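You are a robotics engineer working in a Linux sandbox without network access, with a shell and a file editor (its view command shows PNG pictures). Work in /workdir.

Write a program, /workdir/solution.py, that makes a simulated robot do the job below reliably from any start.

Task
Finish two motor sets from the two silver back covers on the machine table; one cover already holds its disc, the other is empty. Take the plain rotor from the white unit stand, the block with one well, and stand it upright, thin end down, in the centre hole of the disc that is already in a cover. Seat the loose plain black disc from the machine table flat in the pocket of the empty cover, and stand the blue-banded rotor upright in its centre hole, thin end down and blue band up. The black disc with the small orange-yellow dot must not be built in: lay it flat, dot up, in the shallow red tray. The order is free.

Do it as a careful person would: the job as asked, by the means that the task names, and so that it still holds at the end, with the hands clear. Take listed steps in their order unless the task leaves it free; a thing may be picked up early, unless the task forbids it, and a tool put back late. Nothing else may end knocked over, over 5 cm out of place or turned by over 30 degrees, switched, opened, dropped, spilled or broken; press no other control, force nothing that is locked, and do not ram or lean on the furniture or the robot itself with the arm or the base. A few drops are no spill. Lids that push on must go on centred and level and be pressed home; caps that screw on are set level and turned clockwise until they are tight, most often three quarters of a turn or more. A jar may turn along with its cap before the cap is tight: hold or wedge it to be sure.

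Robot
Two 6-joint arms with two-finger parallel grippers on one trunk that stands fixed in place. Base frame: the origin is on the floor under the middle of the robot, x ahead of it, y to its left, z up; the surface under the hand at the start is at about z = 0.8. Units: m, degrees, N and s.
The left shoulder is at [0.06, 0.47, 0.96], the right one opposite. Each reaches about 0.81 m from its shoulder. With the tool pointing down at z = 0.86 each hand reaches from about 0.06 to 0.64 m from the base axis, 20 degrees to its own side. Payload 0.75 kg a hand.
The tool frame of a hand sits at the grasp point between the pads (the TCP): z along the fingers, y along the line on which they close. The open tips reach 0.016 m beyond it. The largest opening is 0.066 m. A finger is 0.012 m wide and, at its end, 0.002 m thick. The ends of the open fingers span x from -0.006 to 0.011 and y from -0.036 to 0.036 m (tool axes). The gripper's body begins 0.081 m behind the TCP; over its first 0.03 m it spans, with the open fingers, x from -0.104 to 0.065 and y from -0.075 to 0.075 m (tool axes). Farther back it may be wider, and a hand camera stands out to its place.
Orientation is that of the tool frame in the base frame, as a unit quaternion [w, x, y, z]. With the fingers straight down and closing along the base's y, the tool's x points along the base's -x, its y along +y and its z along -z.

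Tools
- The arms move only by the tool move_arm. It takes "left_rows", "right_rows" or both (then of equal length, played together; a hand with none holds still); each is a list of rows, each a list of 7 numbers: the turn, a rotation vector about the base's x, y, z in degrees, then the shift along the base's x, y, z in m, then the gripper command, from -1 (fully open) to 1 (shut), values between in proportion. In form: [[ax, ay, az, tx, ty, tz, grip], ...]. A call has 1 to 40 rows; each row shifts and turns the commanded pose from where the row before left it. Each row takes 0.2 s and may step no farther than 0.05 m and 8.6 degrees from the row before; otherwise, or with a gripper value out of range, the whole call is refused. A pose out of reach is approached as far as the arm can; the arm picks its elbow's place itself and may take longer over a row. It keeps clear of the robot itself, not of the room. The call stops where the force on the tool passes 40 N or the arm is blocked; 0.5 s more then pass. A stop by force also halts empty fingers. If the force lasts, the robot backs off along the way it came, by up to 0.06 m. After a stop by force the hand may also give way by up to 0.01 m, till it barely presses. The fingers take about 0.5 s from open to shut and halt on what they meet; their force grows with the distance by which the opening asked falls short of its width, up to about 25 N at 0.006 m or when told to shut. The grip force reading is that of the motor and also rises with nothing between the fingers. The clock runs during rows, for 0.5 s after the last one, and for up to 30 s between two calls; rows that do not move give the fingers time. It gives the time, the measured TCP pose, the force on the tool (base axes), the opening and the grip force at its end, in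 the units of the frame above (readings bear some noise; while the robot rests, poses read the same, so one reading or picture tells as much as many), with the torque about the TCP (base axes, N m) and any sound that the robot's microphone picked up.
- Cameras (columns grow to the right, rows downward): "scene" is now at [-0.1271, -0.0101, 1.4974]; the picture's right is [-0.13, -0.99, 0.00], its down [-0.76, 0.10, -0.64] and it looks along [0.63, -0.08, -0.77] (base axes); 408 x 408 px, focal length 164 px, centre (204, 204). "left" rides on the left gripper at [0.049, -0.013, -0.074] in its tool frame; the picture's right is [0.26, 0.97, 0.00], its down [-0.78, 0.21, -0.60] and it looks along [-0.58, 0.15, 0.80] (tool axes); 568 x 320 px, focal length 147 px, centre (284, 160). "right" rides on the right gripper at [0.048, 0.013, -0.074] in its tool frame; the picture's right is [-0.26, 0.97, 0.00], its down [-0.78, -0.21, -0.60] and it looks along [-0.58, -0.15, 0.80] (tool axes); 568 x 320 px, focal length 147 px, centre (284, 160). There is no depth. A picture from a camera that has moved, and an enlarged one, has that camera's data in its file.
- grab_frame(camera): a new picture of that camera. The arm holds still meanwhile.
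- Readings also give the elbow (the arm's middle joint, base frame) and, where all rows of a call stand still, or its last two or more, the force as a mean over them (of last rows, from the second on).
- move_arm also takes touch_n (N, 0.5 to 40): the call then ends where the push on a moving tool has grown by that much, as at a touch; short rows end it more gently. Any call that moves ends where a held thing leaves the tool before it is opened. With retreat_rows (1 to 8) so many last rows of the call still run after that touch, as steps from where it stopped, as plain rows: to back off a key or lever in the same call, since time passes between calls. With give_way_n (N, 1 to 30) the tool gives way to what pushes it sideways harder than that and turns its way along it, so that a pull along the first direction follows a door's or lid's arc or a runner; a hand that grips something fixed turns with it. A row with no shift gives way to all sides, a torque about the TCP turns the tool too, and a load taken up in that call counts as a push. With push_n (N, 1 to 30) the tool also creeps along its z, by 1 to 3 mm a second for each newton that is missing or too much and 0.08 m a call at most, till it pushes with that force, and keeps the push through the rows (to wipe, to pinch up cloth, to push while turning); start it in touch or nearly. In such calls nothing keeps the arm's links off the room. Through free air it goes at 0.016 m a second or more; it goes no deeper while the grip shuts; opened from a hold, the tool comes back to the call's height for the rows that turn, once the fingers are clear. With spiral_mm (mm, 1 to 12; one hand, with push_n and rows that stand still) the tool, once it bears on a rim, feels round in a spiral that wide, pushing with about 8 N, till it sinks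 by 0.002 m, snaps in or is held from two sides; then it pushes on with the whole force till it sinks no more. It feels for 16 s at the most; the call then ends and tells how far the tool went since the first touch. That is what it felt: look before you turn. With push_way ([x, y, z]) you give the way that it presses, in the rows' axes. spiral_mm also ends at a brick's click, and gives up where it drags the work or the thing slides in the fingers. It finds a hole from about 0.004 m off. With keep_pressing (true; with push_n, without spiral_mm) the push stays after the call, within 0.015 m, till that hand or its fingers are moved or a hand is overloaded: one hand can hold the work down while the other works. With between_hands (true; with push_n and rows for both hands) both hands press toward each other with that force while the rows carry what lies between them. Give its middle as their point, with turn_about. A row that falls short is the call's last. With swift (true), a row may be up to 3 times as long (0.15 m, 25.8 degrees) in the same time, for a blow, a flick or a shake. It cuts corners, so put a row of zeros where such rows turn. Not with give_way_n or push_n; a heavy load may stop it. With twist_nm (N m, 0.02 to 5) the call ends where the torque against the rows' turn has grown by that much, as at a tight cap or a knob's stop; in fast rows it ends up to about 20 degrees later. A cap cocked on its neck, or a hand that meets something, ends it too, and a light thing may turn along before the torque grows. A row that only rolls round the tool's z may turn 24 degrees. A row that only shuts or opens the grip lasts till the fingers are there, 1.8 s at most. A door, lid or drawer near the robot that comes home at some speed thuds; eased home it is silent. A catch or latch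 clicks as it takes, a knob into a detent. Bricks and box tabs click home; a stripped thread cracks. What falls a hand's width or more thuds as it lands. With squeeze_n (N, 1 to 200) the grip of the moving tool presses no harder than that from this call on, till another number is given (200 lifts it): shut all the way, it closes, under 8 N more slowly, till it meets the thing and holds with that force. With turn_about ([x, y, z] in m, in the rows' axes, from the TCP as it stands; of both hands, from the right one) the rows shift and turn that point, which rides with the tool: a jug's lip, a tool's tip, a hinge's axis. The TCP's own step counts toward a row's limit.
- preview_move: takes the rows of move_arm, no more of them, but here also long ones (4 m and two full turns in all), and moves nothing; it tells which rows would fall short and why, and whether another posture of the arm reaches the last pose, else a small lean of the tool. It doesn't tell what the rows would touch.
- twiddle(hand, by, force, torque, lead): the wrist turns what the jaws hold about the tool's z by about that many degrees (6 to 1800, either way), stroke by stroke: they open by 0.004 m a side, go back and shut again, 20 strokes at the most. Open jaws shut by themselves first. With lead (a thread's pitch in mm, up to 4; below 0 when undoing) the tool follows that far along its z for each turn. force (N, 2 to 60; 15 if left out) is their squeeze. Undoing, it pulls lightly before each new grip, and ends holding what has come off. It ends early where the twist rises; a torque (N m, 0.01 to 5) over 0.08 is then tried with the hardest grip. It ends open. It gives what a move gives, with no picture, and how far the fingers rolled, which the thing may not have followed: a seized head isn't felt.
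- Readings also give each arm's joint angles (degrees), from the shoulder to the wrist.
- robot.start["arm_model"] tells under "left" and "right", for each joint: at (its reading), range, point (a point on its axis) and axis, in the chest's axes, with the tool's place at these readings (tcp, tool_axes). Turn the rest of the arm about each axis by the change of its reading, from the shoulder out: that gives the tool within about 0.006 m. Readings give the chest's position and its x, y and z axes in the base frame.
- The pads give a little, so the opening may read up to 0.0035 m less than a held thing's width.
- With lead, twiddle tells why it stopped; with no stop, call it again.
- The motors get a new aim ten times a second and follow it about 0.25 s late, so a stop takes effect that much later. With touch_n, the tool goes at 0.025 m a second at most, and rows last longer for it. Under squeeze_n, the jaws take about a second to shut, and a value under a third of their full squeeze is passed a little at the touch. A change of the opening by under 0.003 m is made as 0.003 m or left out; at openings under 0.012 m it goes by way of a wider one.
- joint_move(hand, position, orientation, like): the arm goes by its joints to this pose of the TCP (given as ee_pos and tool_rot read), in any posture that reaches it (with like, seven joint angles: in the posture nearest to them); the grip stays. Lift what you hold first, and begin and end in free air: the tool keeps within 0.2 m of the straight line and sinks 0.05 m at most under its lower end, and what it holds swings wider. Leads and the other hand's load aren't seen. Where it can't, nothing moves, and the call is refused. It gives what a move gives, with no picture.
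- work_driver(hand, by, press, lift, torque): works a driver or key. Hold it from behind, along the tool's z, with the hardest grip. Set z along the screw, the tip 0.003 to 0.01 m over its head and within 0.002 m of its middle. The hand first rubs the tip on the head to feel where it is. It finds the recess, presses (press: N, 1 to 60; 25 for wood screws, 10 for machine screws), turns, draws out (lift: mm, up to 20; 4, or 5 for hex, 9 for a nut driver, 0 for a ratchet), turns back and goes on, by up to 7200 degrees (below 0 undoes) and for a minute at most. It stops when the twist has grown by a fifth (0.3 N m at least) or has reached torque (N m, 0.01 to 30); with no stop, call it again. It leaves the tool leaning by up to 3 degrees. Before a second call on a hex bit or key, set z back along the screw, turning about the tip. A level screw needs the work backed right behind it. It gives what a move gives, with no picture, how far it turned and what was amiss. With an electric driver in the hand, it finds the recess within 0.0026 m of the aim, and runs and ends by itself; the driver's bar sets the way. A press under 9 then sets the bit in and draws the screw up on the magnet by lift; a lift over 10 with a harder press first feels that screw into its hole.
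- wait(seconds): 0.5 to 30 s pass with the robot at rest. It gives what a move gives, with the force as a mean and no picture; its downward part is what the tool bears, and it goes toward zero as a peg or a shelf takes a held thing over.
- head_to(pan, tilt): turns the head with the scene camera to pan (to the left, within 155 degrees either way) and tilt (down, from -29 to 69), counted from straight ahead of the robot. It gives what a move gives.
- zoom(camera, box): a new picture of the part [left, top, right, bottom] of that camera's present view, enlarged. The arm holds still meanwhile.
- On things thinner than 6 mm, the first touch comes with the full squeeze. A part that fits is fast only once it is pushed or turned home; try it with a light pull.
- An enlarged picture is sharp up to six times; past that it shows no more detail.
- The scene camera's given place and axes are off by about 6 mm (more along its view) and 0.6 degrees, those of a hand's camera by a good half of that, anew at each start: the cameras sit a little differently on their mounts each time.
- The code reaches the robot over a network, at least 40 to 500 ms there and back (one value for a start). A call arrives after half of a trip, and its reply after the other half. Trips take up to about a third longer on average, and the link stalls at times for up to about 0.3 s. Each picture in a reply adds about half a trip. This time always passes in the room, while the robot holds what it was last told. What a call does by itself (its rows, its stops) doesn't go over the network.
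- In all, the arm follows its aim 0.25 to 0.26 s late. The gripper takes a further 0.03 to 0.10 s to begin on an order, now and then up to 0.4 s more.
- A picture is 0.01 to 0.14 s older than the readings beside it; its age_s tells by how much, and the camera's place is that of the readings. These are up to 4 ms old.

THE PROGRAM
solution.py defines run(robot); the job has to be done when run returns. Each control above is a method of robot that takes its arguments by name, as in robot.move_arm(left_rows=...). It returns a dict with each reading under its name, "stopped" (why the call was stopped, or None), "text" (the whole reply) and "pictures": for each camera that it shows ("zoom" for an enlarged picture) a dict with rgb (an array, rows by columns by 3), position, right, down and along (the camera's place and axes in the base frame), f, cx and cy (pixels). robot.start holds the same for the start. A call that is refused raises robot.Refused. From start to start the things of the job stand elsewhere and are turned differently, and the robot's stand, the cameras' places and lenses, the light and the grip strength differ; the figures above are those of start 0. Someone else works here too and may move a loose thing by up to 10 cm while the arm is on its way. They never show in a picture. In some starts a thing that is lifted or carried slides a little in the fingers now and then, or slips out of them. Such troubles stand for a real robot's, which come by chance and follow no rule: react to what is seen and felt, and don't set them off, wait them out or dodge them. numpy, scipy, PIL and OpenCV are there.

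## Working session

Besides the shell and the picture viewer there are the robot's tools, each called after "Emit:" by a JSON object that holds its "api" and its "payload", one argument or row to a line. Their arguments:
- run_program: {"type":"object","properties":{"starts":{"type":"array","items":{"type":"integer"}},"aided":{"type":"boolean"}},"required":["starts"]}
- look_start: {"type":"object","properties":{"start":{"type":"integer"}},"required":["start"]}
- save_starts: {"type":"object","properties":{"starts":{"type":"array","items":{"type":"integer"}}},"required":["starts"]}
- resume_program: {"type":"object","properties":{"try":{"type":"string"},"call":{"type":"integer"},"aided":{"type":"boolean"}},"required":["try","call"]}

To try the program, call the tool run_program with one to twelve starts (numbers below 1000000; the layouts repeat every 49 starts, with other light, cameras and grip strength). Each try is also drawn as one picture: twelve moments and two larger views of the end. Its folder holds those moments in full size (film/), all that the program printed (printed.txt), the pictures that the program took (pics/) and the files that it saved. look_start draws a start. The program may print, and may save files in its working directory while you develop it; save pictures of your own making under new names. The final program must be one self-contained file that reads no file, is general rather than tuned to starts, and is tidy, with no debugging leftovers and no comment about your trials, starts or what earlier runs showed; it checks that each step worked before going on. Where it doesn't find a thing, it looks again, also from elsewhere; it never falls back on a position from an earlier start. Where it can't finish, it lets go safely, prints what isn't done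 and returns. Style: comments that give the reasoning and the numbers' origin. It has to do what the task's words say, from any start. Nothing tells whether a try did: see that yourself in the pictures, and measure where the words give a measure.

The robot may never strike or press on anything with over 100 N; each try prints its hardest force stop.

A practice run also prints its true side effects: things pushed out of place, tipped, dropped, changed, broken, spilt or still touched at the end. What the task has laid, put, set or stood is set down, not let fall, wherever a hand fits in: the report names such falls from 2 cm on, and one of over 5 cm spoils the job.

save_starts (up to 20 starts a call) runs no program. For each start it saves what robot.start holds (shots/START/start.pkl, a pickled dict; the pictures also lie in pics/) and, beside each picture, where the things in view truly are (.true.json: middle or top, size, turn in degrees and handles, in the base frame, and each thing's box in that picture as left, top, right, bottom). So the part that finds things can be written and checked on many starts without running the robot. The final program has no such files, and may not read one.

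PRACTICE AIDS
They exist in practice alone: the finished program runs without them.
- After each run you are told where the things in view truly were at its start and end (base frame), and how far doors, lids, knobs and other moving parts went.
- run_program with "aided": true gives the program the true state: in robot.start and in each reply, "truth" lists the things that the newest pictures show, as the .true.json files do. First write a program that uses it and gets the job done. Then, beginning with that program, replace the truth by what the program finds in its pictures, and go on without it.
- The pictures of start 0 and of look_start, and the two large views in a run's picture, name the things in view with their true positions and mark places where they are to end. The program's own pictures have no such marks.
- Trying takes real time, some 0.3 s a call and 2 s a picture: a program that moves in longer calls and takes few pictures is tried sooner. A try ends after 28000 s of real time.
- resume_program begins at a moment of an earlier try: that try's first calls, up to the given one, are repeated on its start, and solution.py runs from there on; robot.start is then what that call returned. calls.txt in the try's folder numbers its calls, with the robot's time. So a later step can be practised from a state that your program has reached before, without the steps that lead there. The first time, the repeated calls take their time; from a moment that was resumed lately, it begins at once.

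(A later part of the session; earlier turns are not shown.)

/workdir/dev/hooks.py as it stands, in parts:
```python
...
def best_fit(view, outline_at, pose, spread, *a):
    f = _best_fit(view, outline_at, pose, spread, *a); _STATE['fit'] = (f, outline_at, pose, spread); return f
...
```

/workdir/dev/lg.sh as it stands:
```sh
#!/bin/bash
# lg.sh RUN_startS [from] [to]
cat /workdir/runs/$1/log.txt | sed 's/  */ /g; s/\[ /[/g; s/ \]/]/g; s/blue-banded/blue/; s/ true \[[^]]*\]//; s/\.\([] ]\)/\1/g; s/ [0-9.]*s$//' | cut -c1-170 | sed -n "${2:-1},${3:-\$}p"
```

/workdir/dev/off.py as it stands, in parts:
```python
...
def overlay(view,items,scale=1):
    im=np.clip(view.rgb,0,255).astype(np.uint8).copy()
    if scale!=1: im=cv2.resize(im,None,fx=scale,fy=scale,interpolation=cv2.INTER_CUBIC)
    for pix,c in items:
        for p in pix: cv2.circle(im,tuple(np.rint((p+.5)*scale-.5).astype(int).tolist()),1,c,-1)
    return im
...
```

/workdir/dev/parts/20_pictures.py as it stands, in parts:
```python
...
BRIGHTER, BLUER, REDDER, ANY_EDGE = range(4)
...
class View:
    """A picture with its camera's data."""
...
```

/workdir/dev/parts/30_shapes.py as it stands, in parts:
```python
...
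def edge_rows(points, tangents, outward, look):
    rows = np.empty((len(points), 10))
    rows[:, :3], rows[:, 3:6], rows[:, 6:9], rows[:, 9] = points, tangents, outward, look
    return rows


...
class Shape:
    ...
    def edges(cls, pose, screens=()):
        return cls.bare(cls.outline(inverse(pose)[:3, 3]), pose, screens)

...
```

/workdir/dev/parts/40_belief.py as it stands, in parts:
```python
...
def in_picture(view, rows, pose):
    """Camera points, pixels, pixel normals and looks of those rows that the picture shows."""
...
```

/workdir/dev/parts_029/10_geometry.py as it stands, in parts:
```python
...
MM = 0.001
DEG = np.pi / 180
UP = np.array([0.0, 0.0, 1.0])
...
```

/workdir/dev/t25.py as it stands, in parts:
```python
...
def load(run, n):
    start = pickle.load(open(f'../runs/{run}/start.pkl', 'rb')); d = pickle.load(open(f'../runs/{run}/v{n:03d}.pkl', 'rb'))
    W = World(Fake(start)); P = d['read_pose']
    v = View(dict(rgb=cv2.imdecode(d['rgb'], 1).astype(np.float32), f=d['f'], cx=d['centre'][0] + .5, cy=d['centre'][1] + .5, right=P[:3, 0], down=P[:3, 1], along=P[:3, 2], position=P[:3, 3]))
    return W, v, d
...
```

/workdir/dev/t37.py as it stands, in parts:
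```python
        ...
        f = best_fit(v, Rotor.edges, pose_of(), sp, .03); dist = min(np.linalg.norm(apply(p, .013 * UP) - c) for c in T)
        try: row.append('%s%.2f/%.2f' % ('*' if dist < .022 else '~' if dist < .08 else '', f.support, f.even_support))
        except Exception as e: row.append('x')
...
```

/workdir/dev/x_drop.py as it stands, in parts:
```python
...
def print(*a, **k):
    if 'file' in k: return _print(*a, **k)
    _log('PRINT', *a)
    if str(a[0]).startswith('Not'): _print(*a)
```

```bash
cd /workdir/dev; python3 -c "
import cv2,numpy as np
a=[cv2.imread('../runs/030_start24/v%03d.png'%n) for n in (23,24)]
cv2.imwrite('/tmp/m.png',np.vstack([cv2.resize(x,None,fx=1.6,fy=1.6) for x in a]))"; ./lg.sh 030_start2 | grep -E "PRINT|TAKE|SET|DROP|STOCK|find |SEARCH|ASIDE|PUSH|HERE|FAIL" | cut -c1-150
```

```text
 10.4 c11 find stand Stand at [530.7 10.5 834] tilt 0.1
 10.4 c11 find tray Tray at [764.6 -342.3 815] tilt 0.1
 10.4 c11 find filled cover Cover err [4.4 -1.6 -0] tilt 0.0/0
 10.4 c11 find empty cover EmptyCover err [2.3 -1.9 -0] tilt 0.0/0
 10.4 c11 find built-in disc SeatedDisc err [3.3 -1.6 0.5] tilt 0.0/0
 10.4 c11 find plain disc Disc err [1.7 -2.3 0.5] tilt 0.0/0
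 10.4 c11 find dotted disc Disc err [2.6 -3.5 -0.2] tilt 0.0/0
 10.4 c11 find blue rotor BlueRotor err [0.5 -1.9 0] tilt 90.0/90
 10.4 c11 find plain rotor Rotor err [2.2 -4.1 0] tilt 0.1/0
 10.4 c11 STOCK done [0, 0, 0, 0]
 10.4 c11 TAKE plain rotor left lean 50
 43.4 c16 v004 left built-in disc FAIL f546 None err [-1.6 0.3 0.4] tilt 0.1/0
 56.1 c23 SET plain rotor
 77.5 c28 DROP plain rotor 42/44 [464.6 177.7 938] tilt 2
 80.7 c30 PRINT provoked
 80.7 c30 PRINT the plain rotor is not in the fingers, which read 0 mm
 88.1 c39 find plain rotor Rotor err [-5.2 -1.1 4.2] tilt 95.0/96
 88.1 c39 STOCK done [0, 0, 0, 0]
 88.1 c39 TAKE plain rotor left lean 60
 119.8 c42 v016 left plain rotor FAIL f251 sup 0.37 n 63 sur 1.5 err [-5.2 -1.1 4.2] tilt 95.0/96
 119.8 c43 v017 left plain rotor FAIL f220 sup 0.37 n 61 sur 1.2 err [-5.2 -1.1 4.2] tilt 95.0/96
 119.8 c43 PRINT the left camera does not show the plain rotor where it should be
 126.9 c51 find plain rotor Rotor err [0.1 1.8 -2] tilt 90.0/96
 126.9 c51 STOCK done [0, 0, 0, 0]
 126.9 c51 TAKE plain rotor left lean 55
 159.8 c54 v025 left plain rotor FAIL f297 sup 0.48 n 78 sur 2.8 err [0.1 1.8 -2] tilt 90.0/96
 159.8 c55 v026 left plain rotor FAIL f232 sup 0.38 n 61 sur 1.3 err [0.1 1.8 -2] tilt 90.0/96
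 159.8 c55 PRINT the left camera does not show the plain rotor where it should be
 166.9 c63 find plain rotor Rotor err [-0.2 1.8 -2] tilt 90.0/96
 166.9 c63 STOCK done [0, 0, 0, 0]
 166.9 c63 TAKE plain disc right lean 15
 215.4 c77 SET plain disc
 218.9 c78 PRINT the right arm stopped: stopped in row 9 (right hand): the held thing left the tool; the commanded pose is now the measured one
 218.9 c78 PRINT the plain disc is not in the fingers, which read 0 mm
 226.6 c89 find plain disc Disc err [4.6 6 0.5] tilt 0.0/0
 226.6 c89 STOCK done [0, 0, 0, 0]
 226.6 c89 TAKE plain disc right lean 5
 253.4 c102 SET plain disc
 261.0 c105 PRINT the right arm stopped: stopped in row 8 (right hand): the held thing left the tool; the commanded pose is now the measured one
 261.0 c105 PRINT the plain disc is not in the fingers, which read 0 mm
 269.0 c116 find plain disc Disc err [5.3 7.3 0.5] tilt 0.0/0
 269.0 c116 STOCK done [0, 0, 0, 0]
 269.0 c116 TAKE plain disc right lean 15
 293.9 c128 SET plain disc
 298.0 c129 PRINT the right arm stopped: stopped in row 12 (right hand): the held thing left the tool; the commanded pose is now the measured one
 298.0 c129 PRINT the plain disc is not in the fingers, which read 0 mm
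 305.9 c140 find plain disc Disc err [5.7 6.6 0.5] tilt 0.0/0
 305.9 c140 STOCK done [0, 0, 0, 0]
 305.9 c140 TAKE dotted disc right lean 35
 340.8 c157 SET dotted disc
 352.2 c160 DROP dotted disc 24/28 [736.9 -276.9 894.4] tilt 3
 355.8 c162 PRINT provoked
 355.8 c162 PRINT the dotted disc is not in the fingers, which read 0 mm
 366.1 c173 find dotted disc Disc err [9.9 10.5 -0.2] tilt 0.1/0
 366.1 c173 STOCK done [0, 0, 1, 0]
 366.1 c173 TAKE dotted disc right lean 35
 406.6 c187 PRINT the right arm stopped: stopped in row 4 (right hand): the force on the tool passed its limit at 40 N (the readings are from after th
 418.0 c198 STOCK done [0, 0, 1, 0]
 418.0 c198 TAKE dotted disc right lean 45
 436.9 c203 v101 right dotted disc FAIL f175 sup 0.48 n 50 sur 1.6 err [7.3 9.8 0] tilt 0.1/0
 436.9 c204 v102 right dotted disc FAIL f160 sup 0.50 n 52 sur 1.0 err [7.3 9.8 0] tilt 0.1/0
 436.9 c204 PRINT the right camera does not show the dotted disc where it should be
 449.6 c215 find dotted disc Disc err [9.9 11.4 -0.2] tilt 0.1/0
 449.6 c215 STOCK done [0, 0, 1, 0]
 449.6 c215 TAKE plain rotor left lean 55
 467.7 c218 v110 left plain rotor FAIL f300 sup 0.41 n 67 sur 2.4 err [5 7.9 -2] tilt 90.1/96
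 467.7 c219 v111 left plain rotor FAIL f234 sup 0.38 n 61 sur 1.3 err [5 7.9 -2] tilt 90.1/96
 467.7 c219 PRINT the left camera does not show the plain rotor where it should be
 474.8 c229 find plain rotor MISSING
 474.8 c229 STOCK done [0, 0, 1, 0]
 474.8 c229 SEARCH
 507.0 c242 find plain rotor MISSING
 555.1 c256 find plain rotor MISSING
 596.9 c257 TAKE plain disc right lean 25
 621.0 c272 SET plain disc
 642.8 c288 TAKE blue rotor right lean 60
 673.2 c305 SET blue rotor
 689.0 c309 DROP blue rotor 23/28 [486.4 -141.5 931.4] tilt 8
 692.2 c311 PRINT provoked
 692.2 c311 PRINT the blue rotor is not in the fingers, which read 0 mm
 699.6 c322 find blue rotor BlueRotor err [22.9 5.9 -14.7] tilt 94.5/97
 699.6 c322 find plain rotor MISSING
 699.6 c322 STOCK done [0, 1, 1, 0]
 699.6 c322 TAKE blue rotor right lean 110
 743.0 c326 v159 right plain disc FAIL f516 None err [8.9 7.3 0.1] tilt 0.0/0
 755.1 c334 ASIDE blue rotor [[0.5 0.9 0]
 782.1 c343 TAKE blue rotor right lean 75
 789.8 c347 v169 right plain disc FAIL f883 None err [9.1 6.7 0] tilt 0.1/0
 803.5 c356 ASIDE blue rotor [[0 1 0]
 823.8 c363 TAKE blue rotor right lean 55
 839.4 c373 SET blue rotor
 849.0 c377 DROP blue rotor 2/33 [386.2 -204.9 887.1] tilt 87
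 852.1 c379 PRINT provoked
 852.1 c379 PRINT the blue rotor is not in the fingers, which read 0 mm
 860.3 c390 find blue rotor BlueRotor err [8.4 5.5 -0] tilt 90.0/90
 860.3 c390 find plain rotor MISSING
 860.3 c390 STOCK done [0, 1, 1, 0]
 860.3 c390 TAKE blue rotor right lean 55
 911.1 c400 SET blue rotor
 914.0 c401 PRINT the right arm stopped: stopped in row 7 (right hand): the held thing left the tool; the commanded pose is now the measured one
 914.0 c401 PRINT the blue rotor is not in the fingers, which read 0 mm
 922.7 c412 find blue rotor BlueRotor err [8.1 5.9 -0] tilt 90.0/90
 922.7 c412 find plain rotor Rotor err [4.8 6.8 -2] tilt 90.0/96
 922.7 c412 STOCK done [0, 1, 1, 0]
 922.7 c412 TAKE plain rotor left lean 65
 963.8 c415 v193 left plain rotor FAIL f315 sup 0.41 n 66 sur 3.1 err [4.8 6.8 -2] tilt 90.0/96
 963.8 c416 v194 left plain rotor FAIL f243 sup 0.46 n 74 sur 2.6 err [4.8 6.8 -2] tilt 90.0/96
 963.8 c416 PRINT the left camera does not show the plain rotor where it should be
 971.3 c426 find plain rotor MISSING
 971.3 c426 STOCK done [0, 1, 1, 0]
 971.3 c426 TAKE blue rotor right lean 65
1004.6 c430 v203 right plain disc FAIL f725 None err [8.7 6.4 -0] tilt 0.1/0
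1015.2 c437 SET blue rotor
1032.7 c446 v215 right plain disc FAIL f475 None err [8.7 5.7 -0] tilt 0.1/0
1050.4 c457 SEARCH
1058.8 c459 v224 right plain disc FAIL f397 None err [7.3 6.3 -0] tilt 0.1/0
1058.8 c470 find plain rotor MISSING
1089.4 c484 find plain rotor MISSING
1117.3 c494 find plain rotor Rotor err [83.4 -435.8 8.2] tilt 75.2/96
1117.3 c494 STOCK done [0, 1, 1, 1]
1117.3 c494 PRINT no hand can bring the plain rotor to its place
1117.3 c503 find plain rotor Rotor err [83.7 -435.8 8.3] tilt 75.2/96
1117.3 c503 STOCK done [0, 1, 1, 1]
1117.3 c503 PRINT no hand can bring the plain rotor to its place
1117.3 c512 find plain rotor Rotor err [134.4 -435.7 22.2] tilt 88.2/96
1117.3 c512 STOCK done [0, 1, 1, 1]
1117.3 c512 PRINT no hand can bring the plain rotor to its place
1117.3 c521 find plain rotor MISSING
1117.3 c521 STOCK done [0, 1, 1, 1]
1117.3 c521 SEARCH
1219.9 c523 v260 right plain disc FAIL f374 None err [7.7 6.9 -0.3] tilt 0.1/0
1219.9 c533 find plain rotor MISSING
1267.6 c538 v267 left plain disc FAIL f581 None err [7.7 6.7 -0.3] tilt 0.1/0
1267.6 c547 find plain rotor Rotor err [2.5 5.3 2.2] tilt 96.0/96
1309.6 c557 STOCK done [0, 1, 1, 1]
1309.6 c557 PRINT Not done: the plain rotor is not seen in place in the built-in disc.
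```

View /tmp/m.png

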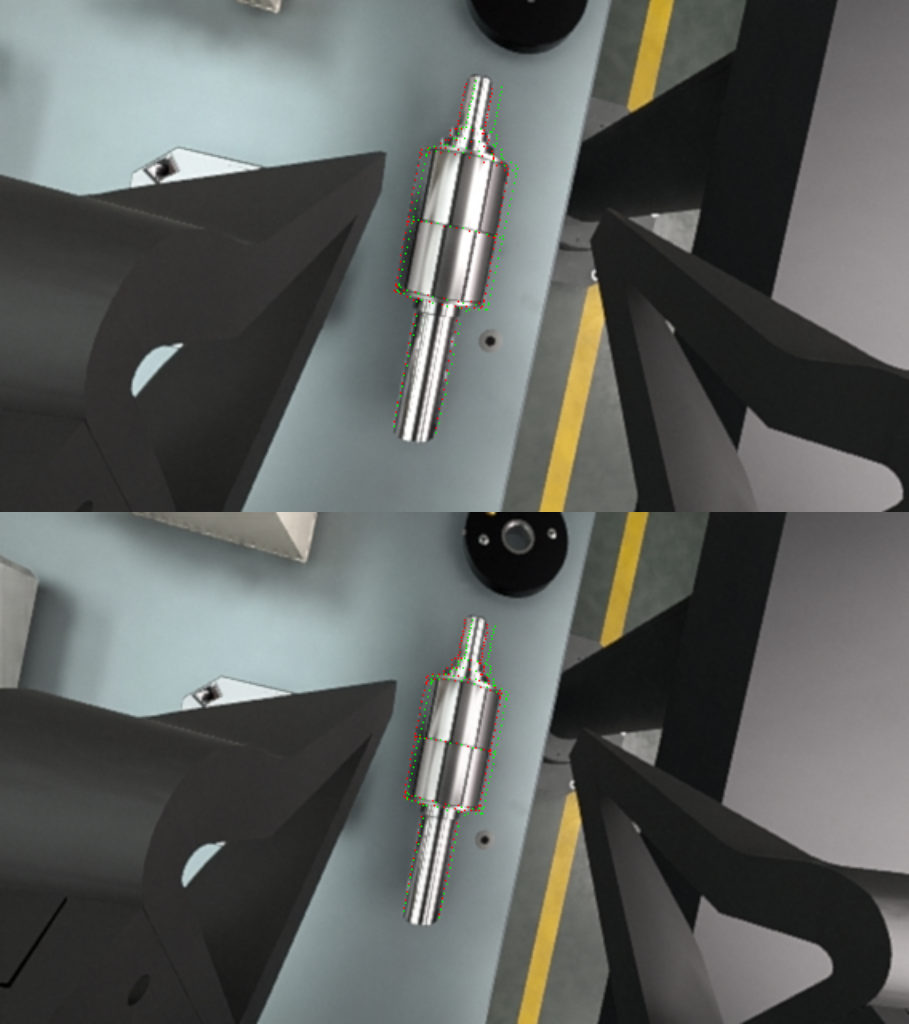

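```bash
cd /workdir/dev; python3 -c "
import cv2,numpy as np
a=[cv2.imread('../runs/030_start2/v%03d.png'%n) for n in (16,25,110,193,101,102)]
a=[cv2.resize(x,None,fx=1.3,fy=1.3) for x in a]
cv2.imwrite('/tmp/m.png',np.vstack([np.hstack(a[k:k+2]) for k in (0,2,4)]))"; ./lg.sh 030_start2 | sed -n '/366.1 c173 TAKE/,/418.0 c198 v/p' | cut -c1-200 | head -40
```

```text
 366.1 c173 TAKE dotted disc right lean 35
 379.4 c174 jaws 66 -> 66.0
 388.1 c175 travel right to [726 -289.1 887.9] miss [0 0.8 2.4 0.1 -0.6 0.2] q [15.1 53.7 43.4 -2.2 50.4 0.6] zero [0.2 -0.2 0.5 2.1 -3.3 -0.6]
 388.1 c175 fingers right True [-2.3 -0.1 -2.1 0.2 -0.1 -0.2]
 388.1 c176 v089 right dotted disc ok f197 sup 0.75 n 78 sur 1.6 err [10.6 10.7 -0] tilt 0.0/0
 391.3 c177 line miss [0.8 0.5 8 0.6 -0.5] F [-10 -1 4] over -1.4
 391.3 c178 v090 right dotted disc ok f188 sup 0.68 n 71 sur 0.5 err [9.2 10.7 -0] tilt 0.0/0
 393.6 c179 edge miss [2.4 1.3 8.3 0.4 -0.9] F [-2 -1 5]
 395.4 c180 edge miss [2.6 1.3 8.2 0.3 -0.9] F [-2 -1 6]
 396.9 c181 edge miss [2.5 1.1 7.9 0.6 -0.6] F [-3 -1 6]
 398.5 c182 edge miss [2.7 1.3 7.7 0.7 -0.8] F [17 4 9]
 400.2 c183 edge miss [2.7 1.4 7.7 0.8 -0.8] F [4 -1 9]
 401.8 c184 edge miss [2.8 1.3 7.9 0.8 -0.6] F [4 1 7]
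 404.2 c185 line miss [6.1 2.3 21.2 0.7 -2] F [-8 -2 13] over -1.3
 404.2 c186 v091 right dotted disc ok f173 sup 0.66 n 69 sur 3.8 err [8.6 10.5 -0] tilt 0.0/0
 406.6 c187 PRINT the right arm stopped: stopped in row 4 (right hand): the force on the tool passed its limit at 40 N (the readings are from after the stop); the command
 410.3 c188 line miss [0.7 0.5 9.7 0 -0.9] F [-11 -3 -1] over -1.9
 418.0 c189 travel right to [330 -440 1040] miss [-2.1 -0.1 -2 -0.1 0.5 0.1] q [6.2 -16.3 111.2 -2.1 88.7 7] zero [0.2 -0.1 0.2 2.1 -3.2 -0.7]
 418.0 c189 fingers right True [-2.2 -0.2 -2.2 0.1 -0.2 -0.2]
 418.0 c189 fingers left True [3.1 -0.3 -1.7 -0.1 0.2 -0.2]
 418.0 c198 v092 scene stand ok f964 sup 0.80 n 64 sur 0.3 err [7.2 7.9 -0] tilt 0.2/0
```

View /tmp/m.png

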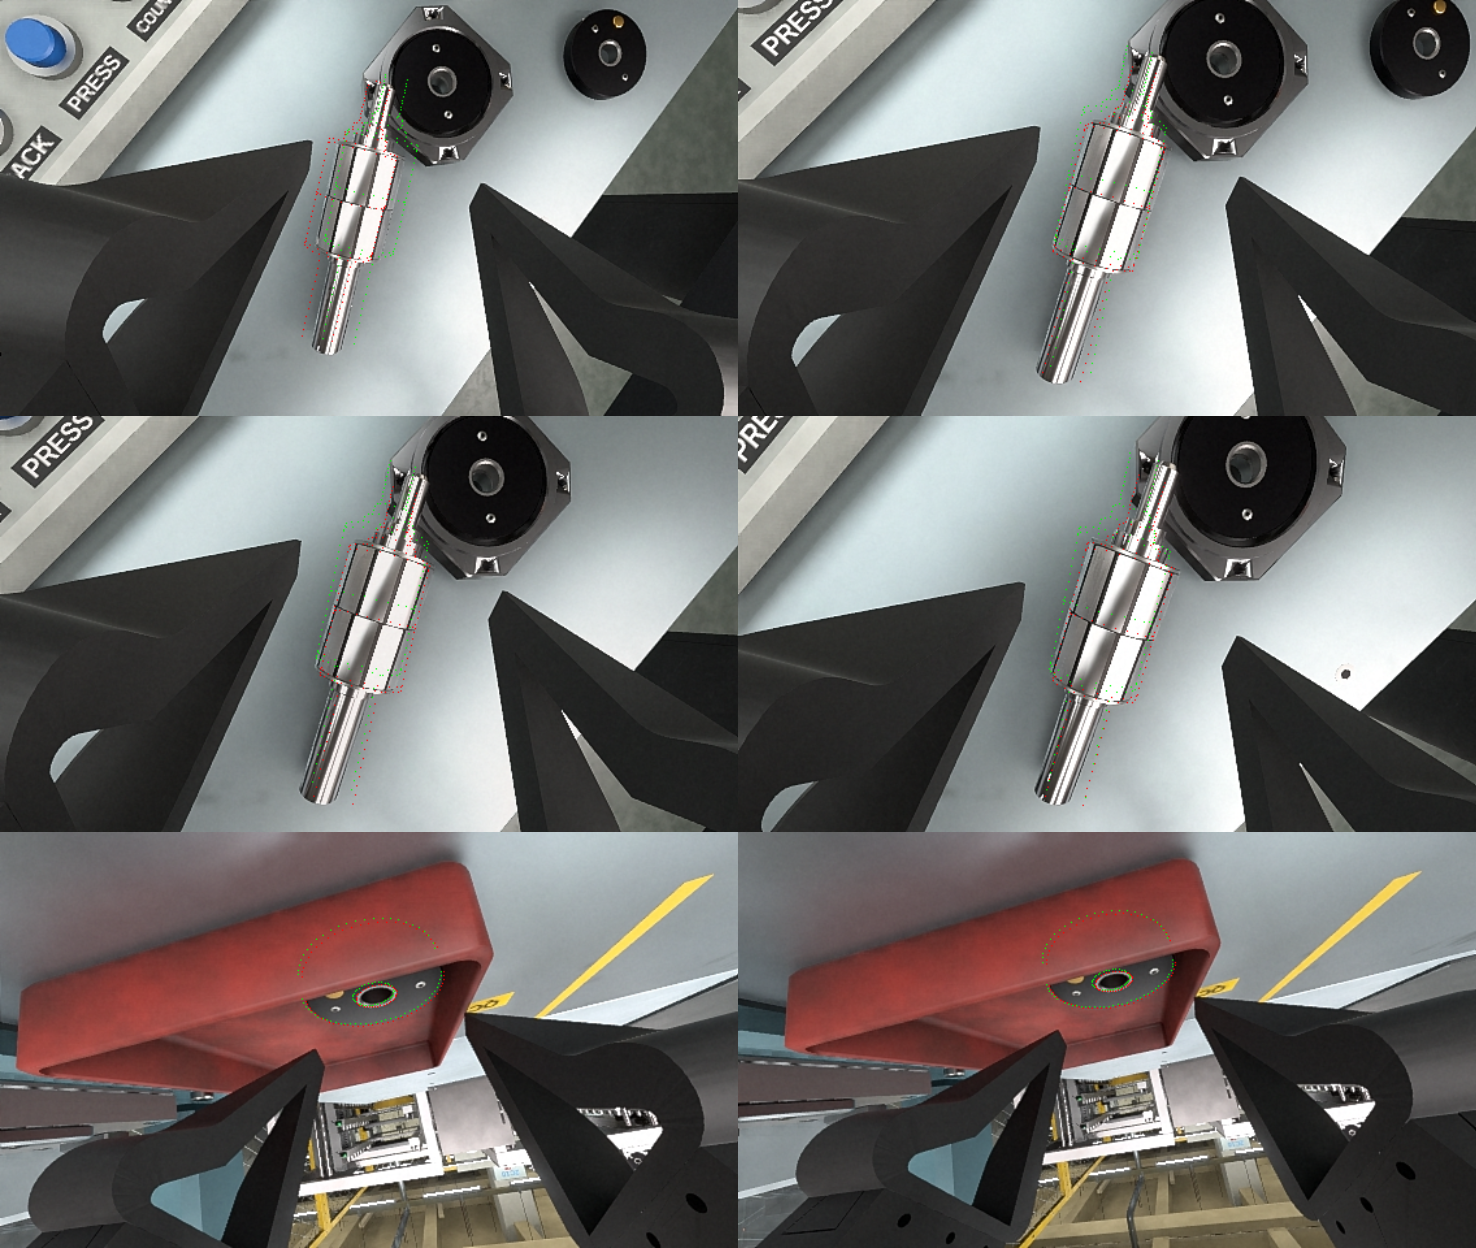

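```bash
cd /workdir/dev; for s in 18 28; do echo == $s; ./lg.sh 030_start$s | grep -E "PRINT|TAKE|SET|DROP|find |SEARCH|ASIDE|PUSH|HERE|FAIL|INHAND" | grep -v -E "provoked|FAIL f[0-9]* None|c1[0-9] find|not in the fingers" | cut -c1-130 | uniq -f2 | head -75; done
```

```text
== 18
 11.4 c8 find stand Stand at [542.3 51.8 834] tilt 0.0
 11.4 c8 find tray MISSING
 11.4 c8 find filled cover Cover err [14.5 -12.6 -0] tilt 0.0/0
 11.4 c8 find empty cover EmptyCover err [44 -318.6 0] tilt 0.0/0
 11.4 c8 find built-in disc SeatedDisc err [12.6 -13.5 0.5] tilt 0.0/0
 11.4 c8 find plain disc Disc err [13.3 -12.1 0.5] tilt 0.0/0
 11.4 c8 find dotted disc Disc err [13.3 -12.7 -0.2] tilt 0.0/0
 11.4 c8 find blue rotor BlueRotor err [13.3 -13.4 0] tilt 90.0/90
 11.4 c8 find plain rotor Rotor err [13.1 -11.5 -0] tilt 0.0/0
 11.4 c8 SEARCH
 36.1 c21 find tray Tray err [7.2 -2.4 0] tilt 0.1/0
 46.8 c22 TAKE plain rotor left lean 45
 63.1 c33 SET plain rotor
 75.0 c37 DROP plain rotor 13/14 [468.2 230.5 925.9] tilt 2
 85.1 c45 find plain rotor Rotor err [0.2 1.5 2] tilt 97.8/100
 85.1 c45 TAKE plain rotor left lean 60
 112.1 c48 v018 left plain rotor FAIL f250 sup 0.47 n 83 sur 1.6 err [0.2 1.5 2] tilt 97.8/100
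 112.1 c49 v019 left plain rotor FAIL f217 sup 0.39 n 65 sur 1.3 err [0.2 1.5 2] tilt 97.8/100
 112.1 c49 PRINT the left camera does not show the plain rotor where it should be
 117.4 c54 find plain rotor MISSING
 117.4 c54 TAKE plain disc right lean 15
 145.3 c58 v028 right empty cover FAIL f784 sup 0.33 n 48 sur 1.4 err [3.9 3.4 -0.2] tilt 0.2/0
 155.2 c68 SET plain disc
 161.8 c71 DROP plain disc 7/17 [415 -82.2 856.3] tilt 1
 171.9 c79 find plain disc Disc err [3.4 4.9 0.5] tilt 0.0/0
 171.9 c79 find plain rotor MISSING
 171.9 c79 TAKE plain disc right lean 5
 211.1 c91 SET plain disc
 235.9 c112 TAKE dotted disc right lean 25
 257.2 c128 SET dotted disc
 259.9 c129 PRINT the right arm stopped: stopped in row 7 (right hand): the held thing left the tool; the commanded pose is now th
 269.3 c135 find dotted disc Disc err [6 5.3 -0.2] tilt 0.0/0
 269.3 c135 find plain rotor Rotor err [2.3 5.6 1.7] tilt 98.5/100
 269.3 c135 TAKE plain rotor left lean 65
 296.8 c138 v072 left plain rotor FAIL f252 sup 0.45 n 79 sur 1.6 err [2.3 5.6 1.7] tilt 98.5/100
 296.8 c139 v073 left plain rotor FAIL f224 sup 0.36 n 60 sur 1.4 err [2.3 5.6 1.7] tilt 98.5/100
 296.8 c139 PRINT the left camera does not show the plain rotor where it should be
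 302.4 c144 find plain rotor Rotor err [2.4 5.7 1.7] tilt 98.4/100
 302.4 c144 TAKE dotted disc right lean 35
 349.2 c162 SET dotted disc
 357.7 c165 PRINT the right arm stopped: stopped in row 17 (right hand): the held thing left the tool; the commanded pose is now t
 366.5 c171 find dotted disc Disc err [-3.9 8.2 11.3] tilt 23.2/25
 366.5 c171 TAKE dotted disc right lean 25
 394.5 c185 SET dotted disc
 400.9 c188 DROP dotted disc 5/16 [634.2 -139.9 871.7] tilt 19
 412.8 c196 find dotted disc Disc err [8.3 7.1 -0.2] tilt 0.0/0
 412.8 c196 TAKE blue rotor right lean 65
 434.4 c207 SET blue rotor
 447.4 c211 DROP blue rotor 12/34 [420.5 -122.7 906.6] tilt 54
 457.5 c219 find blue rotor MISSING
 457.5 c219 TAKE plain rotor left lean 65
 478.9 c222 v119 left plain rotor FAIL f272 sup 0.44 n 73 sur 2.0 err [4.2 6.2 -0.8] tilt 98.7/100
 478.9 c223 v120 left plain rotor FAIL f234 sup 0.43 n 72 sur 1.7 err [4.2 6.2 -0.8] tilt 98.7/100
 478.9 c223 PRINT the left camera does not show the plain rotor where it should be
 484.5 c228 find blue rotor MISSING
 484.5 c228 find plain rotor MISSING
 484.5 c228 TAKE dotted disc right lean 35
 539.1 c243 SET dotted disc
 556.8 c256 SEARCH
 563.3 c268 find blue rotor MISSING
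 563.3 c268 find plain rotor MISSING
 600.9 c282 find blue rotor MISSING
 600.9 c282 find plain rotor MISSING
 635.7 c287 find blue rotor MISSING
 635.7 c287 find plain rotor MISSING
 635.7 c287 SEARCH
 672.1 c299 find blue rotor MISSING
 672.1 c299 find plain rotor MISSING
 715.6 c313 find blue rotor MISSING
 715.6 c313 find plain rotor MISSING
 753.1 c318 find blue rotor MISSING
 753.1 c318 find plain rotor MISSING
 753.1 c318 SEARCH
 786.7 c330 find blue rotor MISSING
 786.7 c330 find plain rotor MISSING
== 28
 12.1 c11 TAKE plain rotor left lean 45
 53.4 c24 SET plain rotor
 71.6 c29 DROP plain rotor 42/44 [469.6 279.5 946.8] tilt 4
 81.9 c40 find plain rotor Rotor err [-8 -3.8 11.7] tilt 12.7/13
 81.9 c40 TAKE plain rotor left lean 50
 115.3 c50 SET plain rotor
 124.2 c53 DROP plain rotor 15/56 [424 299.3 902.5] tilt 51
 134.1 c64 find plain rotor MISSING
 134.1 c64 SEARCH
 162.4 c77 find plain rotor MISSING
 207.0 c81 v036 left built-in disc FAIL f633 sup 0.85 n 34 sur 5.8 err [-2.7 2.9 0.4] tilt 0.1/0
 207.0 c91 find plain rotor MISSING
 245.5 c92 TAKE plain disc right lean 15
 260.5 c103 SET plain disc
 266.3 c106 DROP plain disc 4/19 [419.4 -87 859.7] tilt 0
 276.4 c117 find plain disc Disc err [1.7 2.7 0.5] tilt 0.0/0
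 276.4 c117 find plain rotor MISSING
 276.4 c117 TAKE plain disc right lean 15
 321.6 c132 SET plain disc
 356.3 c153 TAKE dotted disc left lean 15
 376.0 c168 ASIDE dotted disc [[0 0 1]
 396.9 c177 TAKE dotted disc right lean 35
 416.4 c190 SET dotted disc
 425.2 c193 DROP dotted disc 15/25 [601.3 -24.4 906.4] tilt 4
 437.5 c204 find dotted disc Disc err [-4.8 6.2 6.9] tilt 0.5/0
 437.5 c204 find plain rotor Rotor err [348 -644.9 800] tilt 90.0/90
 437.5 c204 PRINT no hand can bring the plain rotor to its place
 437.5 c211 find plain rotor Rotor err [342.2 -645.1 805.8] tilt 92.7/90
 437.5 c211 TAKE dotted disc right lean 45
 485.3 c215 v101 right plain rotor FAIL f374 sup 0.22 n 23 sur 1.6 err [341.9 -645.4 805.7] tilt 92.7/90
 504.4 c230 SET dotted disc
 509.6 c233 DROP dotted disc 1/9 [619.9 -46.4 859.5] tilt 0
 522.2 c244 find dotted disc Disc err [2.1 6 1.3] tilt 28.1/28
 522.2 c244 TAKE blue rotor right lean 65
 548.2 c255 SET blue rotor
 565.7 c259 DROP blue rotor 30/32 [480.6 -38.5 918] tilt 6
 568.5 c263 INHAND blue rotor local [42.4 -0.8 17.3] err [2.6 4.2 0.8] tilt 5.6/5
 568.5 c263 PRINT the blue rotor has slid in the fingers, which read 16 mm
 582.7 c264 SET blue rotor
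 588.7 c267 DROP blue rotor 8/11 [458.4 -40.5 909.6] tilt 6
 599.0 c278 find blue rotor BlueRotor err [1.7 4.1 2.7] tilt 96.9/98
 599.0 c278 PRINT no hand can bring the blue rotor to its place
 599.0 c285 find blue rotor BlueRotor err [1.8 4.1 2.6] tilt 96.7/98
 599.0 c285 PRINT no hand can bring the blue rotor to its place
 599.0 c292 find blue rotor BlueRotor err [1.9 4.1 2.7] tilt 96.8/98
 599.0 c292 PRINT no hand can bring the plain rotor to its place
 599.0 c299 find plain rotor MISSING
 599.0 c299 TAKE dotted disc right lean 25
 692.5 c310 ASIDE dotted disc [[0 0 1]
 711.4 c318 TAKE dotted disc right lean 35
 725.7 c329 SET dotted disc
 747.1 c342 PRINT no hand can bring the blue rotor to its place
 757.5 c351 find blue rotor BlueRotor err [1.5 4 2.5] tilt 96.7/98
 757.5 c351 find plain rotor MISSING
 757.5 c351 PRINT no hand can bring the blue rotor to its place
 757.5 c358 find blue rotor BlueRotor err [1.3 4.1 2.6] tilt 97.0/98
 757.5 c358 find plain rotor MISSING
 757.5 c358 PRINT no hand can bring the blue rotor to its place
 757.5 c365 find blue rotor MISSING
 757.5 c365 find plain rotor Rotor err [275.7 -832.1 808] tilt 83.9/90
 757.5 c365 TAKE plain rotor right lean 55
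 862.4 c369 v186 right plain rotor FAIL f180 sup 0.46 n 71 sur 1.3 err [275.7 -832.1 808] tilt 83.9/90
 862.4 c370 v187 right plain rotor FAIL f158 sup 0.43 n 66 sur 1.0 err [275.7 -832.1 808] tilt 83.9/90
 862.4 c370 PRINT the right camera does not show the plain rotor where it should be
 873.4 c379 find blue rotor MISSING
 873.4 c379 find plain rotor Rotor err [275.7 -832.1 808] tilt 83.9/90
 873.4 c379 TAKE plain rotor right lean 50
 915.8 c383 v193 right plain rotor FAIL f177 sup 0.43 n 66 sur 1.6 err [275.7 -832.1 808] tilt 83.9/90
 915.8 c384 v194 right plain rotor FAIL f154 sup 0.45 n 69 sur 1.3 err [275.7 -832.1 808] tilt 83.9/90
 915.8 c384 PRINT the right camera does not show the plain rotor where it should be
 926.7 c393 find blue rotor MISSING
 926.7 c393 find plain rotor Rotor err [275.6 -832.2 808.1] tilt 83.8/90
 926.7 c393 TAKE plain rotor right lean 55
 969.2 c397 v200 right plain rotor FAIL f171 sup 0.44 n 67 sur 1.3 err [275.6 -832.2 808.1] tilt 83.8/90
 969.2 c398 v201 right plain rotor FAIL f151 sup 0.44 n 68 sur 1.0 err [275.6 -832.2 808.1] tilt 83.8/90
```

```bash
cd /workdir/dev; cat lib.py off.py t25.py t35.py; ls ../runs | tr '\n' ' '; df -h /workdir | tail -1
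```

```text
import glob,pickle,time,sys
exec(''.join(open(f).read() for f in sorted(glob.glob('/workdir/dev/parts/*.py'))))
np.set_printoptions(suppress=True,linewidth=220,precision=2)
from lib import *
class Fake:
    def __init__(s,start): s.start=start
def pano(D):
    n=D['n'];t=D['tiles'];w=D['pic'];parts=[]
    for z in t:
        u=int(round(204-z['cx']/6));v=int(round(204-z['cy']/6))
        parts.append(z['rgb']*w['rgb'][v:v+68,u:u+68].mean()/z['rgb'].mean())
    return View({**t[0],'rgb':np.vstack([np.hstack(parts[k:k+n[0]]) for k in range(0,len(parts),n[0])]).astype(np.float32)})
def overlay(view,items,scale=1):
    im=np.clip(view.rgb,0,255).astype(np.uint8).copy()
    if scale!=1: im=cv2.resize(im,None,fx=scale,fy=scale,interpolation=cv2.INTER_CUBIC)
    for pix,c in items:
        for p in pix: cv2.circle(im,tuple(np.rint((p+.5)*scale-.5).astype(int).tolist()),1,c,-1)
    return im
if __name__=='__main__':
  for run in sys.argv[1:]:
    D=pickle.load(open(f'../runs/{run}/data.pkl','rb'));v=pano(D);W=World(Fake(D['start']));eye=W.eyes[None];items=[]
    for th in (W.stand,W.tray,W.filled_cover,W.empty_cover,W.plain_disc,W.blue_rotor,W.plain_rotor):
        t=time.time();c=W.sweep(v,eye,th.shape);print(th.name,'%.1f s'%(time.time()-t))
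        for p in c[:4]:
            th.put(p,np.zeros(6));th.put(p,th.sliding(5,6));pose_of,_,sp=W.expect(eye,th)
            f=best_fit(v,W.outline_of(th),pose_of(),sp)
            if f:
                P=eye.pose@f.pose;print('   ',p[:3,3]*1e3,P[:3,3]*1e3,'sup %.2f sur %.1f'%(f.support,f.surprise),'%.1f'%(time.time()-t))
                if f.support>.5: items.append((in_picture(v,W.outline_of(th)(f.pose),f.pose)[1],(255,0,255)))
        th.base=None
    cv2.imwrite('/tmp/a.png',overlay(v,items)[:,:,::-1])
from lib import *
from off import Fake, overlay
def load(run, n):
    start = pickle.load(open(f'../runs/{run}/start.pkl', 'rb')); d = pickle.load(open(f'../runs/{run}/v{n:03d}.pkl', 'rb'))
    W = World(Fake(start)); P = d['read_pose']
    v = View(dict(rgb=cv2.imdecode(d['rgb'], 1).astype(np.float32), f=d['f'], cx=d['centre'][0] + .5, cy=d['centre'][1] + .5, right=P[:3, 0], down=P[:3, 1], along=P[:3, 2], position=P[:3, 3]))
    return W, v, d
if __name__ == '__main__':
    W, v, d = load(sys.argv[1], int(sys.argv[2])); eye = W.eyes[None]
    for th in W.things:
        t = time.time(); W.find(v, eye, th); print(th.name, th.place * 1e3 if th.is_known else None, '%.1fs' % (time.time() - t))
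    th = W.plain_rotor
    if th.is_known: th.lose()
    items = []
    for p in W.sweep(v, eye, Rotor):
        th.put(p, spreads(.3, .2)); W.belief.loosen(th.name, th.sliding(8, 6)); pose_of, _, sp = W.expect(eye, th); sc = W.screens(th)
        f = best_fit(v, lambda pose: th.shape.edges(pose, sc), pose_of(), sp, th.shape.misfit)
        print(p[:3, 3] * 1e3, p[:3, 2], W.is_free(th, p, -8 * MM), f and (round(f.support, 2), round(f.surprise, 1)))
        items.append((in_picture(v, Rotor.edges(inverse(eye.pose) @ p), inverse(eye.pose) @ p)[1], (255, 0, 255)))
    cv2.imwrite('/tmp/m.png', overlay(v, items)[:, :, ::-1])
def scenes(run):
    out = []
    for f in sorted(glob.glob(f'../runs/{run}/v*.pkl')):
        d = pickle.load(open(f, 'rb'))
        if d['eye'] == 'scene' and len(d['hidden']) > 408 * 408 / 8 * 2: out.append(int(f[-7:-4]))
    return out
from t25 import *
NAMES = {'stand': 'white unit stand', 'tray': 'red reject tray', 'filled cover': 'back cover', 'empty cover': 'back cover', 'built-in disc': 'inertia disc',
          'plain disc': 'inertia disc', 'dotted disc': 'test disc', 'plain rotor': 'rotor', 'blue-banded rotor': 'blue banded rotor'}
OFF = {'stand': .034, 'tray': .015, 'filled cover': .012, 'empty cover': .012, 'built-in disc': -.0045, 'plain disc': -.0045, 'dotted disc': -.0032, 'plain rotor': .013, 'blue-banded rotor': .013}
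def check(run, n):
    W, v, d = load(run, n); eye = W.eyes[None]; out = []
    for th in W.things:
        t = time.process_time(); W.find(v, eye, th); t = time.process_time() - t
        T = [np.array(x['centre']) for x in d['truth'] if x['name'] == NAMES[th.name]]
        if not th.is_known: out.append('%s:MISS(%.0fs)' % (th.name, t)); continue
        e = min((apply(th.pose, OFF[th.name] * UP) - c for c in T), key=np.linalg.norm, default=np.zeros(3)) * 1e3
        if th.family is Rotor or np.linalg.norm(e) > 25 or abs(e[2]) > 3:
            f = W.match(v, eye, th); out.append('%s:%s t%.0f s%.2f(%.0fs)' % (th.name, e.round().astype(int), tilt_of(th.pose) / DEG, f.support if f else 0, t))
    print(run, n, ' | '.join(out), flush=True)
if __name__ == '__main__':
    panos = pickle.load(open('/tmp/panos.pkl', 'rb')); k = int(sys.argv[1])
    for run, n in [panos[i] for i in (0, 1, 4, 7, 9, 13, 16, 20, 22, 23, 2, 5, 6, 14, 17)][k::2] + [('029_start2', 93), ('026_start17', scenes('026_start17')[0])][k:k + 1]: check(run, n)
003_start0 004_start1 005_start20 005_start6 006_start6 007_start5 008_start3 008_start5 009_start1 010_start2 010_start9 011_start1 012_start1 013_start1 014_start1 015_start1 016_start1 017_start1 018_start1 019_start1 020_start1 020_start2 021_start2 022_start3 022_start4 022_start5 022_start6 023_start6 024_start10 024_start7 024_start8 024_start9 025_start11 025_start12 025_start13 025_start14 025_start15 025_start8 026_start16 026_start17 026_start18 026_start19 026_start20 026_start21 026_start22 026_start23 027_start22 028_start20 028_start22 028_start5 029_start1 029_start2 029_start3 029_start4 030_start18 030_start2 030_start24 030_start28 /dev/vda        252G  6.1G   76G   8% /
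```

```bash
cd /workdir/dev; cat > t41.py <<'E'
from lib import *
rows=[]
for f in sorted(glob.glob('../runs/0[23][0-9]_start*/v*.pkl')):
    if int(f[8:11])<22: continue
    d=pickle.load(open(f,'rb'))
    if 'Rotor' not in d['shape'] or 'read_pose' not in d or d['eye']=='scene': continue
    P=d['read_pose']@d['pose']
    if abs(P[2,2])>0.35 or P[2,3]>0.84: continue
    rows.append((f,d['shape'],d['held'],d['ok'],P[2,:3].round(2)))
pickle.dump(rows,open('/tmp/lying.pkl','wb'))
print(len(rows),collections.Counter((r[1],r[2],r[3]) for r in rows)); print(np.array([r[4] for r in rows]).min(0),np.array([r[4] for r in rows]).max(0))
for r in rows:
    if not r[3]: print(r[0][8:],r[1],r[2],end='; ')
E
python3 t41.py
```

```text
351 Counter({('BlueRotor', False, True): 221, ('BlueRotor', True, True): 50, ('Rotor', False, True): 33, ('Rotor', False, False): 30, ('BlueRotor', False, False): 9, ('Rotor', True, True): 8})
[-1.   -0.12 -0.21] [-0.98  0.1   0.17]
025_start11/v013.pkl BlueRotor False; 025_start13/v015.pkl BlueRotor False; 025_start13/v054.pkl BlueRotor False; 026_start16/v022.pkl BlueRotor False; 026_start22/v013.pkl BlueRotor False; 026_start22/v025.pkl BlueRotor False; 028_start22/v032.pkl BlueRotor False; 029_start3/v018.pkl BlueRotor False; 029_start3/v019.pkl BlueRotor False; 029_start4/v085.pkl Rotor False; 029_start4/v086.pkl Rotor False; 030_start18/v018.pkl Rotor False; 030_start18/v019.pkl Rotor False; 030_start18/v072.pkl Rotor False; 030_start18/v073.pkl Rotor False; 030_start18/v119.pkl Rotor False; 030_start18/v120.pkl Rotor False; 030_start2/v016.pkl Rotor False; 030_start2/v017.pkl Rotor False; 030_start2/v025.pkl Rotor False; 030_start2/v026.pkl Rotor False; 030_start2/v110.pkl Rotor False; 030_start2/v111.pkl Rotor False; 030_start2/v193.pkl Rotor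 False; 030_start2/v194.pkl Rotor False; 030_start24/v023.pkl Rotor False; 030_start24/v024.pkl Rotor False; 030_start28/v101.pkl Rotor False; 030_start28/v186.pkl Rotor False; 030_start28/v187.pkl Rotor False; 030_start28/v193.pkl Rotor False; 030_start28/v194.pkl Rotor False; 030_start28/v200.pkl Rotor False; 030_start28/v201.pkl Rotor False; 030_start28/v207.pkl Rotor False; 030_start28/v208.pkl Rotor False; 030_start28/v227.pkl Rotor False; 030_start28/v242.pkl Rotor False; 030_start28/v251.pkl Rotor False; 
```

```bash
cd /workdir/dev; cat > t42.py <<'E'
from lib import *
from off import overlay
def loadv(f):
    d=pickle.load(open(f,'rb')); P=d['read_pose']
    v=View(dict(rgb=cv2.imdecode(d['rgb'],1),f=d['f'],cx=d['centre'][0]+.5,cy=d['centre'][1]+.5,right=P[:3,0],down=P[:3,1],along=P[:3,2],position=P[:3,3]))
    v.hidden=np.unpackbits(d['hidden'])[:v.hidden.size].reshape(v.hidden.shape); return v,d
DIP=4*DEG
def variant(base,look,keep=True):
    class L(base):
        @classmethod
        def outline(cls,eye):
            rows=[base.outline(eye)]
            radii,heights=cls.flank[:,:1],cls.flank[:,2:3]
            for side in (1,-1):
                a=np.pi+np.arctan2(-eye[1],-eye[0])/2+side*(45*DEG+DIP)+0*radii
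                out=np.c_[np.cos(a),np.sin(a),0*a]
                rows.append(edge_rows(radii*out+heights*UP,UP,-side*np.c_[-np.sin(a),np.cos(a),0*a],look))
            return np.vstack(rows)
    return L
if __name__=='__main__':
    ims=[]
    for name in sys.argv[1:]:
        r,n=name.split(':'); v,d=loadv(f'../runs/{r}/v{int(n):03d}.pkl'); base=globals()[d['shape']]; sp=d['spread'].copy()
        P=d['pose']; sp[3:,3:]+=np.outer(P[:3,1],P[:3,1])*(4*DEG)**2; sp[:3,:3]+=np.outer(P[:3,0],P[:3,0])*(2*MM)**2
        out=[]
        for sh in (base,variant(base,ANY_EDGE)):
            f=best_fit(v,lambda p:sh.edges(p,d['screens']),P,sp,sh.misfit); out.append('%.2f/%.2f'%(f.support,f.even_support))
        pix=in_picture(v,sh.edges(f.pose,d['screens']),f.pose)[1]; im=overlay(v,[(pix,(255,0,0))],3); c=(pix.mean(0)*3).astype(int)
        im=np.pad(im,((420,420),(200,200),(0,0)))[c[1]+20:c[1]+820,c[0]+20:c[0]+380]; ims.append(im); print(name,out)
    cv2.imwrite('/tmp/m.png',np.hstack(ims)[:,:,::-1])
E
python3 t42.py 030_start2:16 030_start2:110 030_start24:23 030_start18:18 029_start4:85
```

```text
030_start2:16 ['0.37/0.35', '0.48/0.43']
030_start2:110 ['0.43/0.41', '0.53/0.47']
030_start24:23 ['0.55/0.50', '0.47/0.39']
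030_start18:18 ['0.48/0.46', '0.46/0.43']
029_start4:85 ['0.31/0.29', '0.30/0.28']
```

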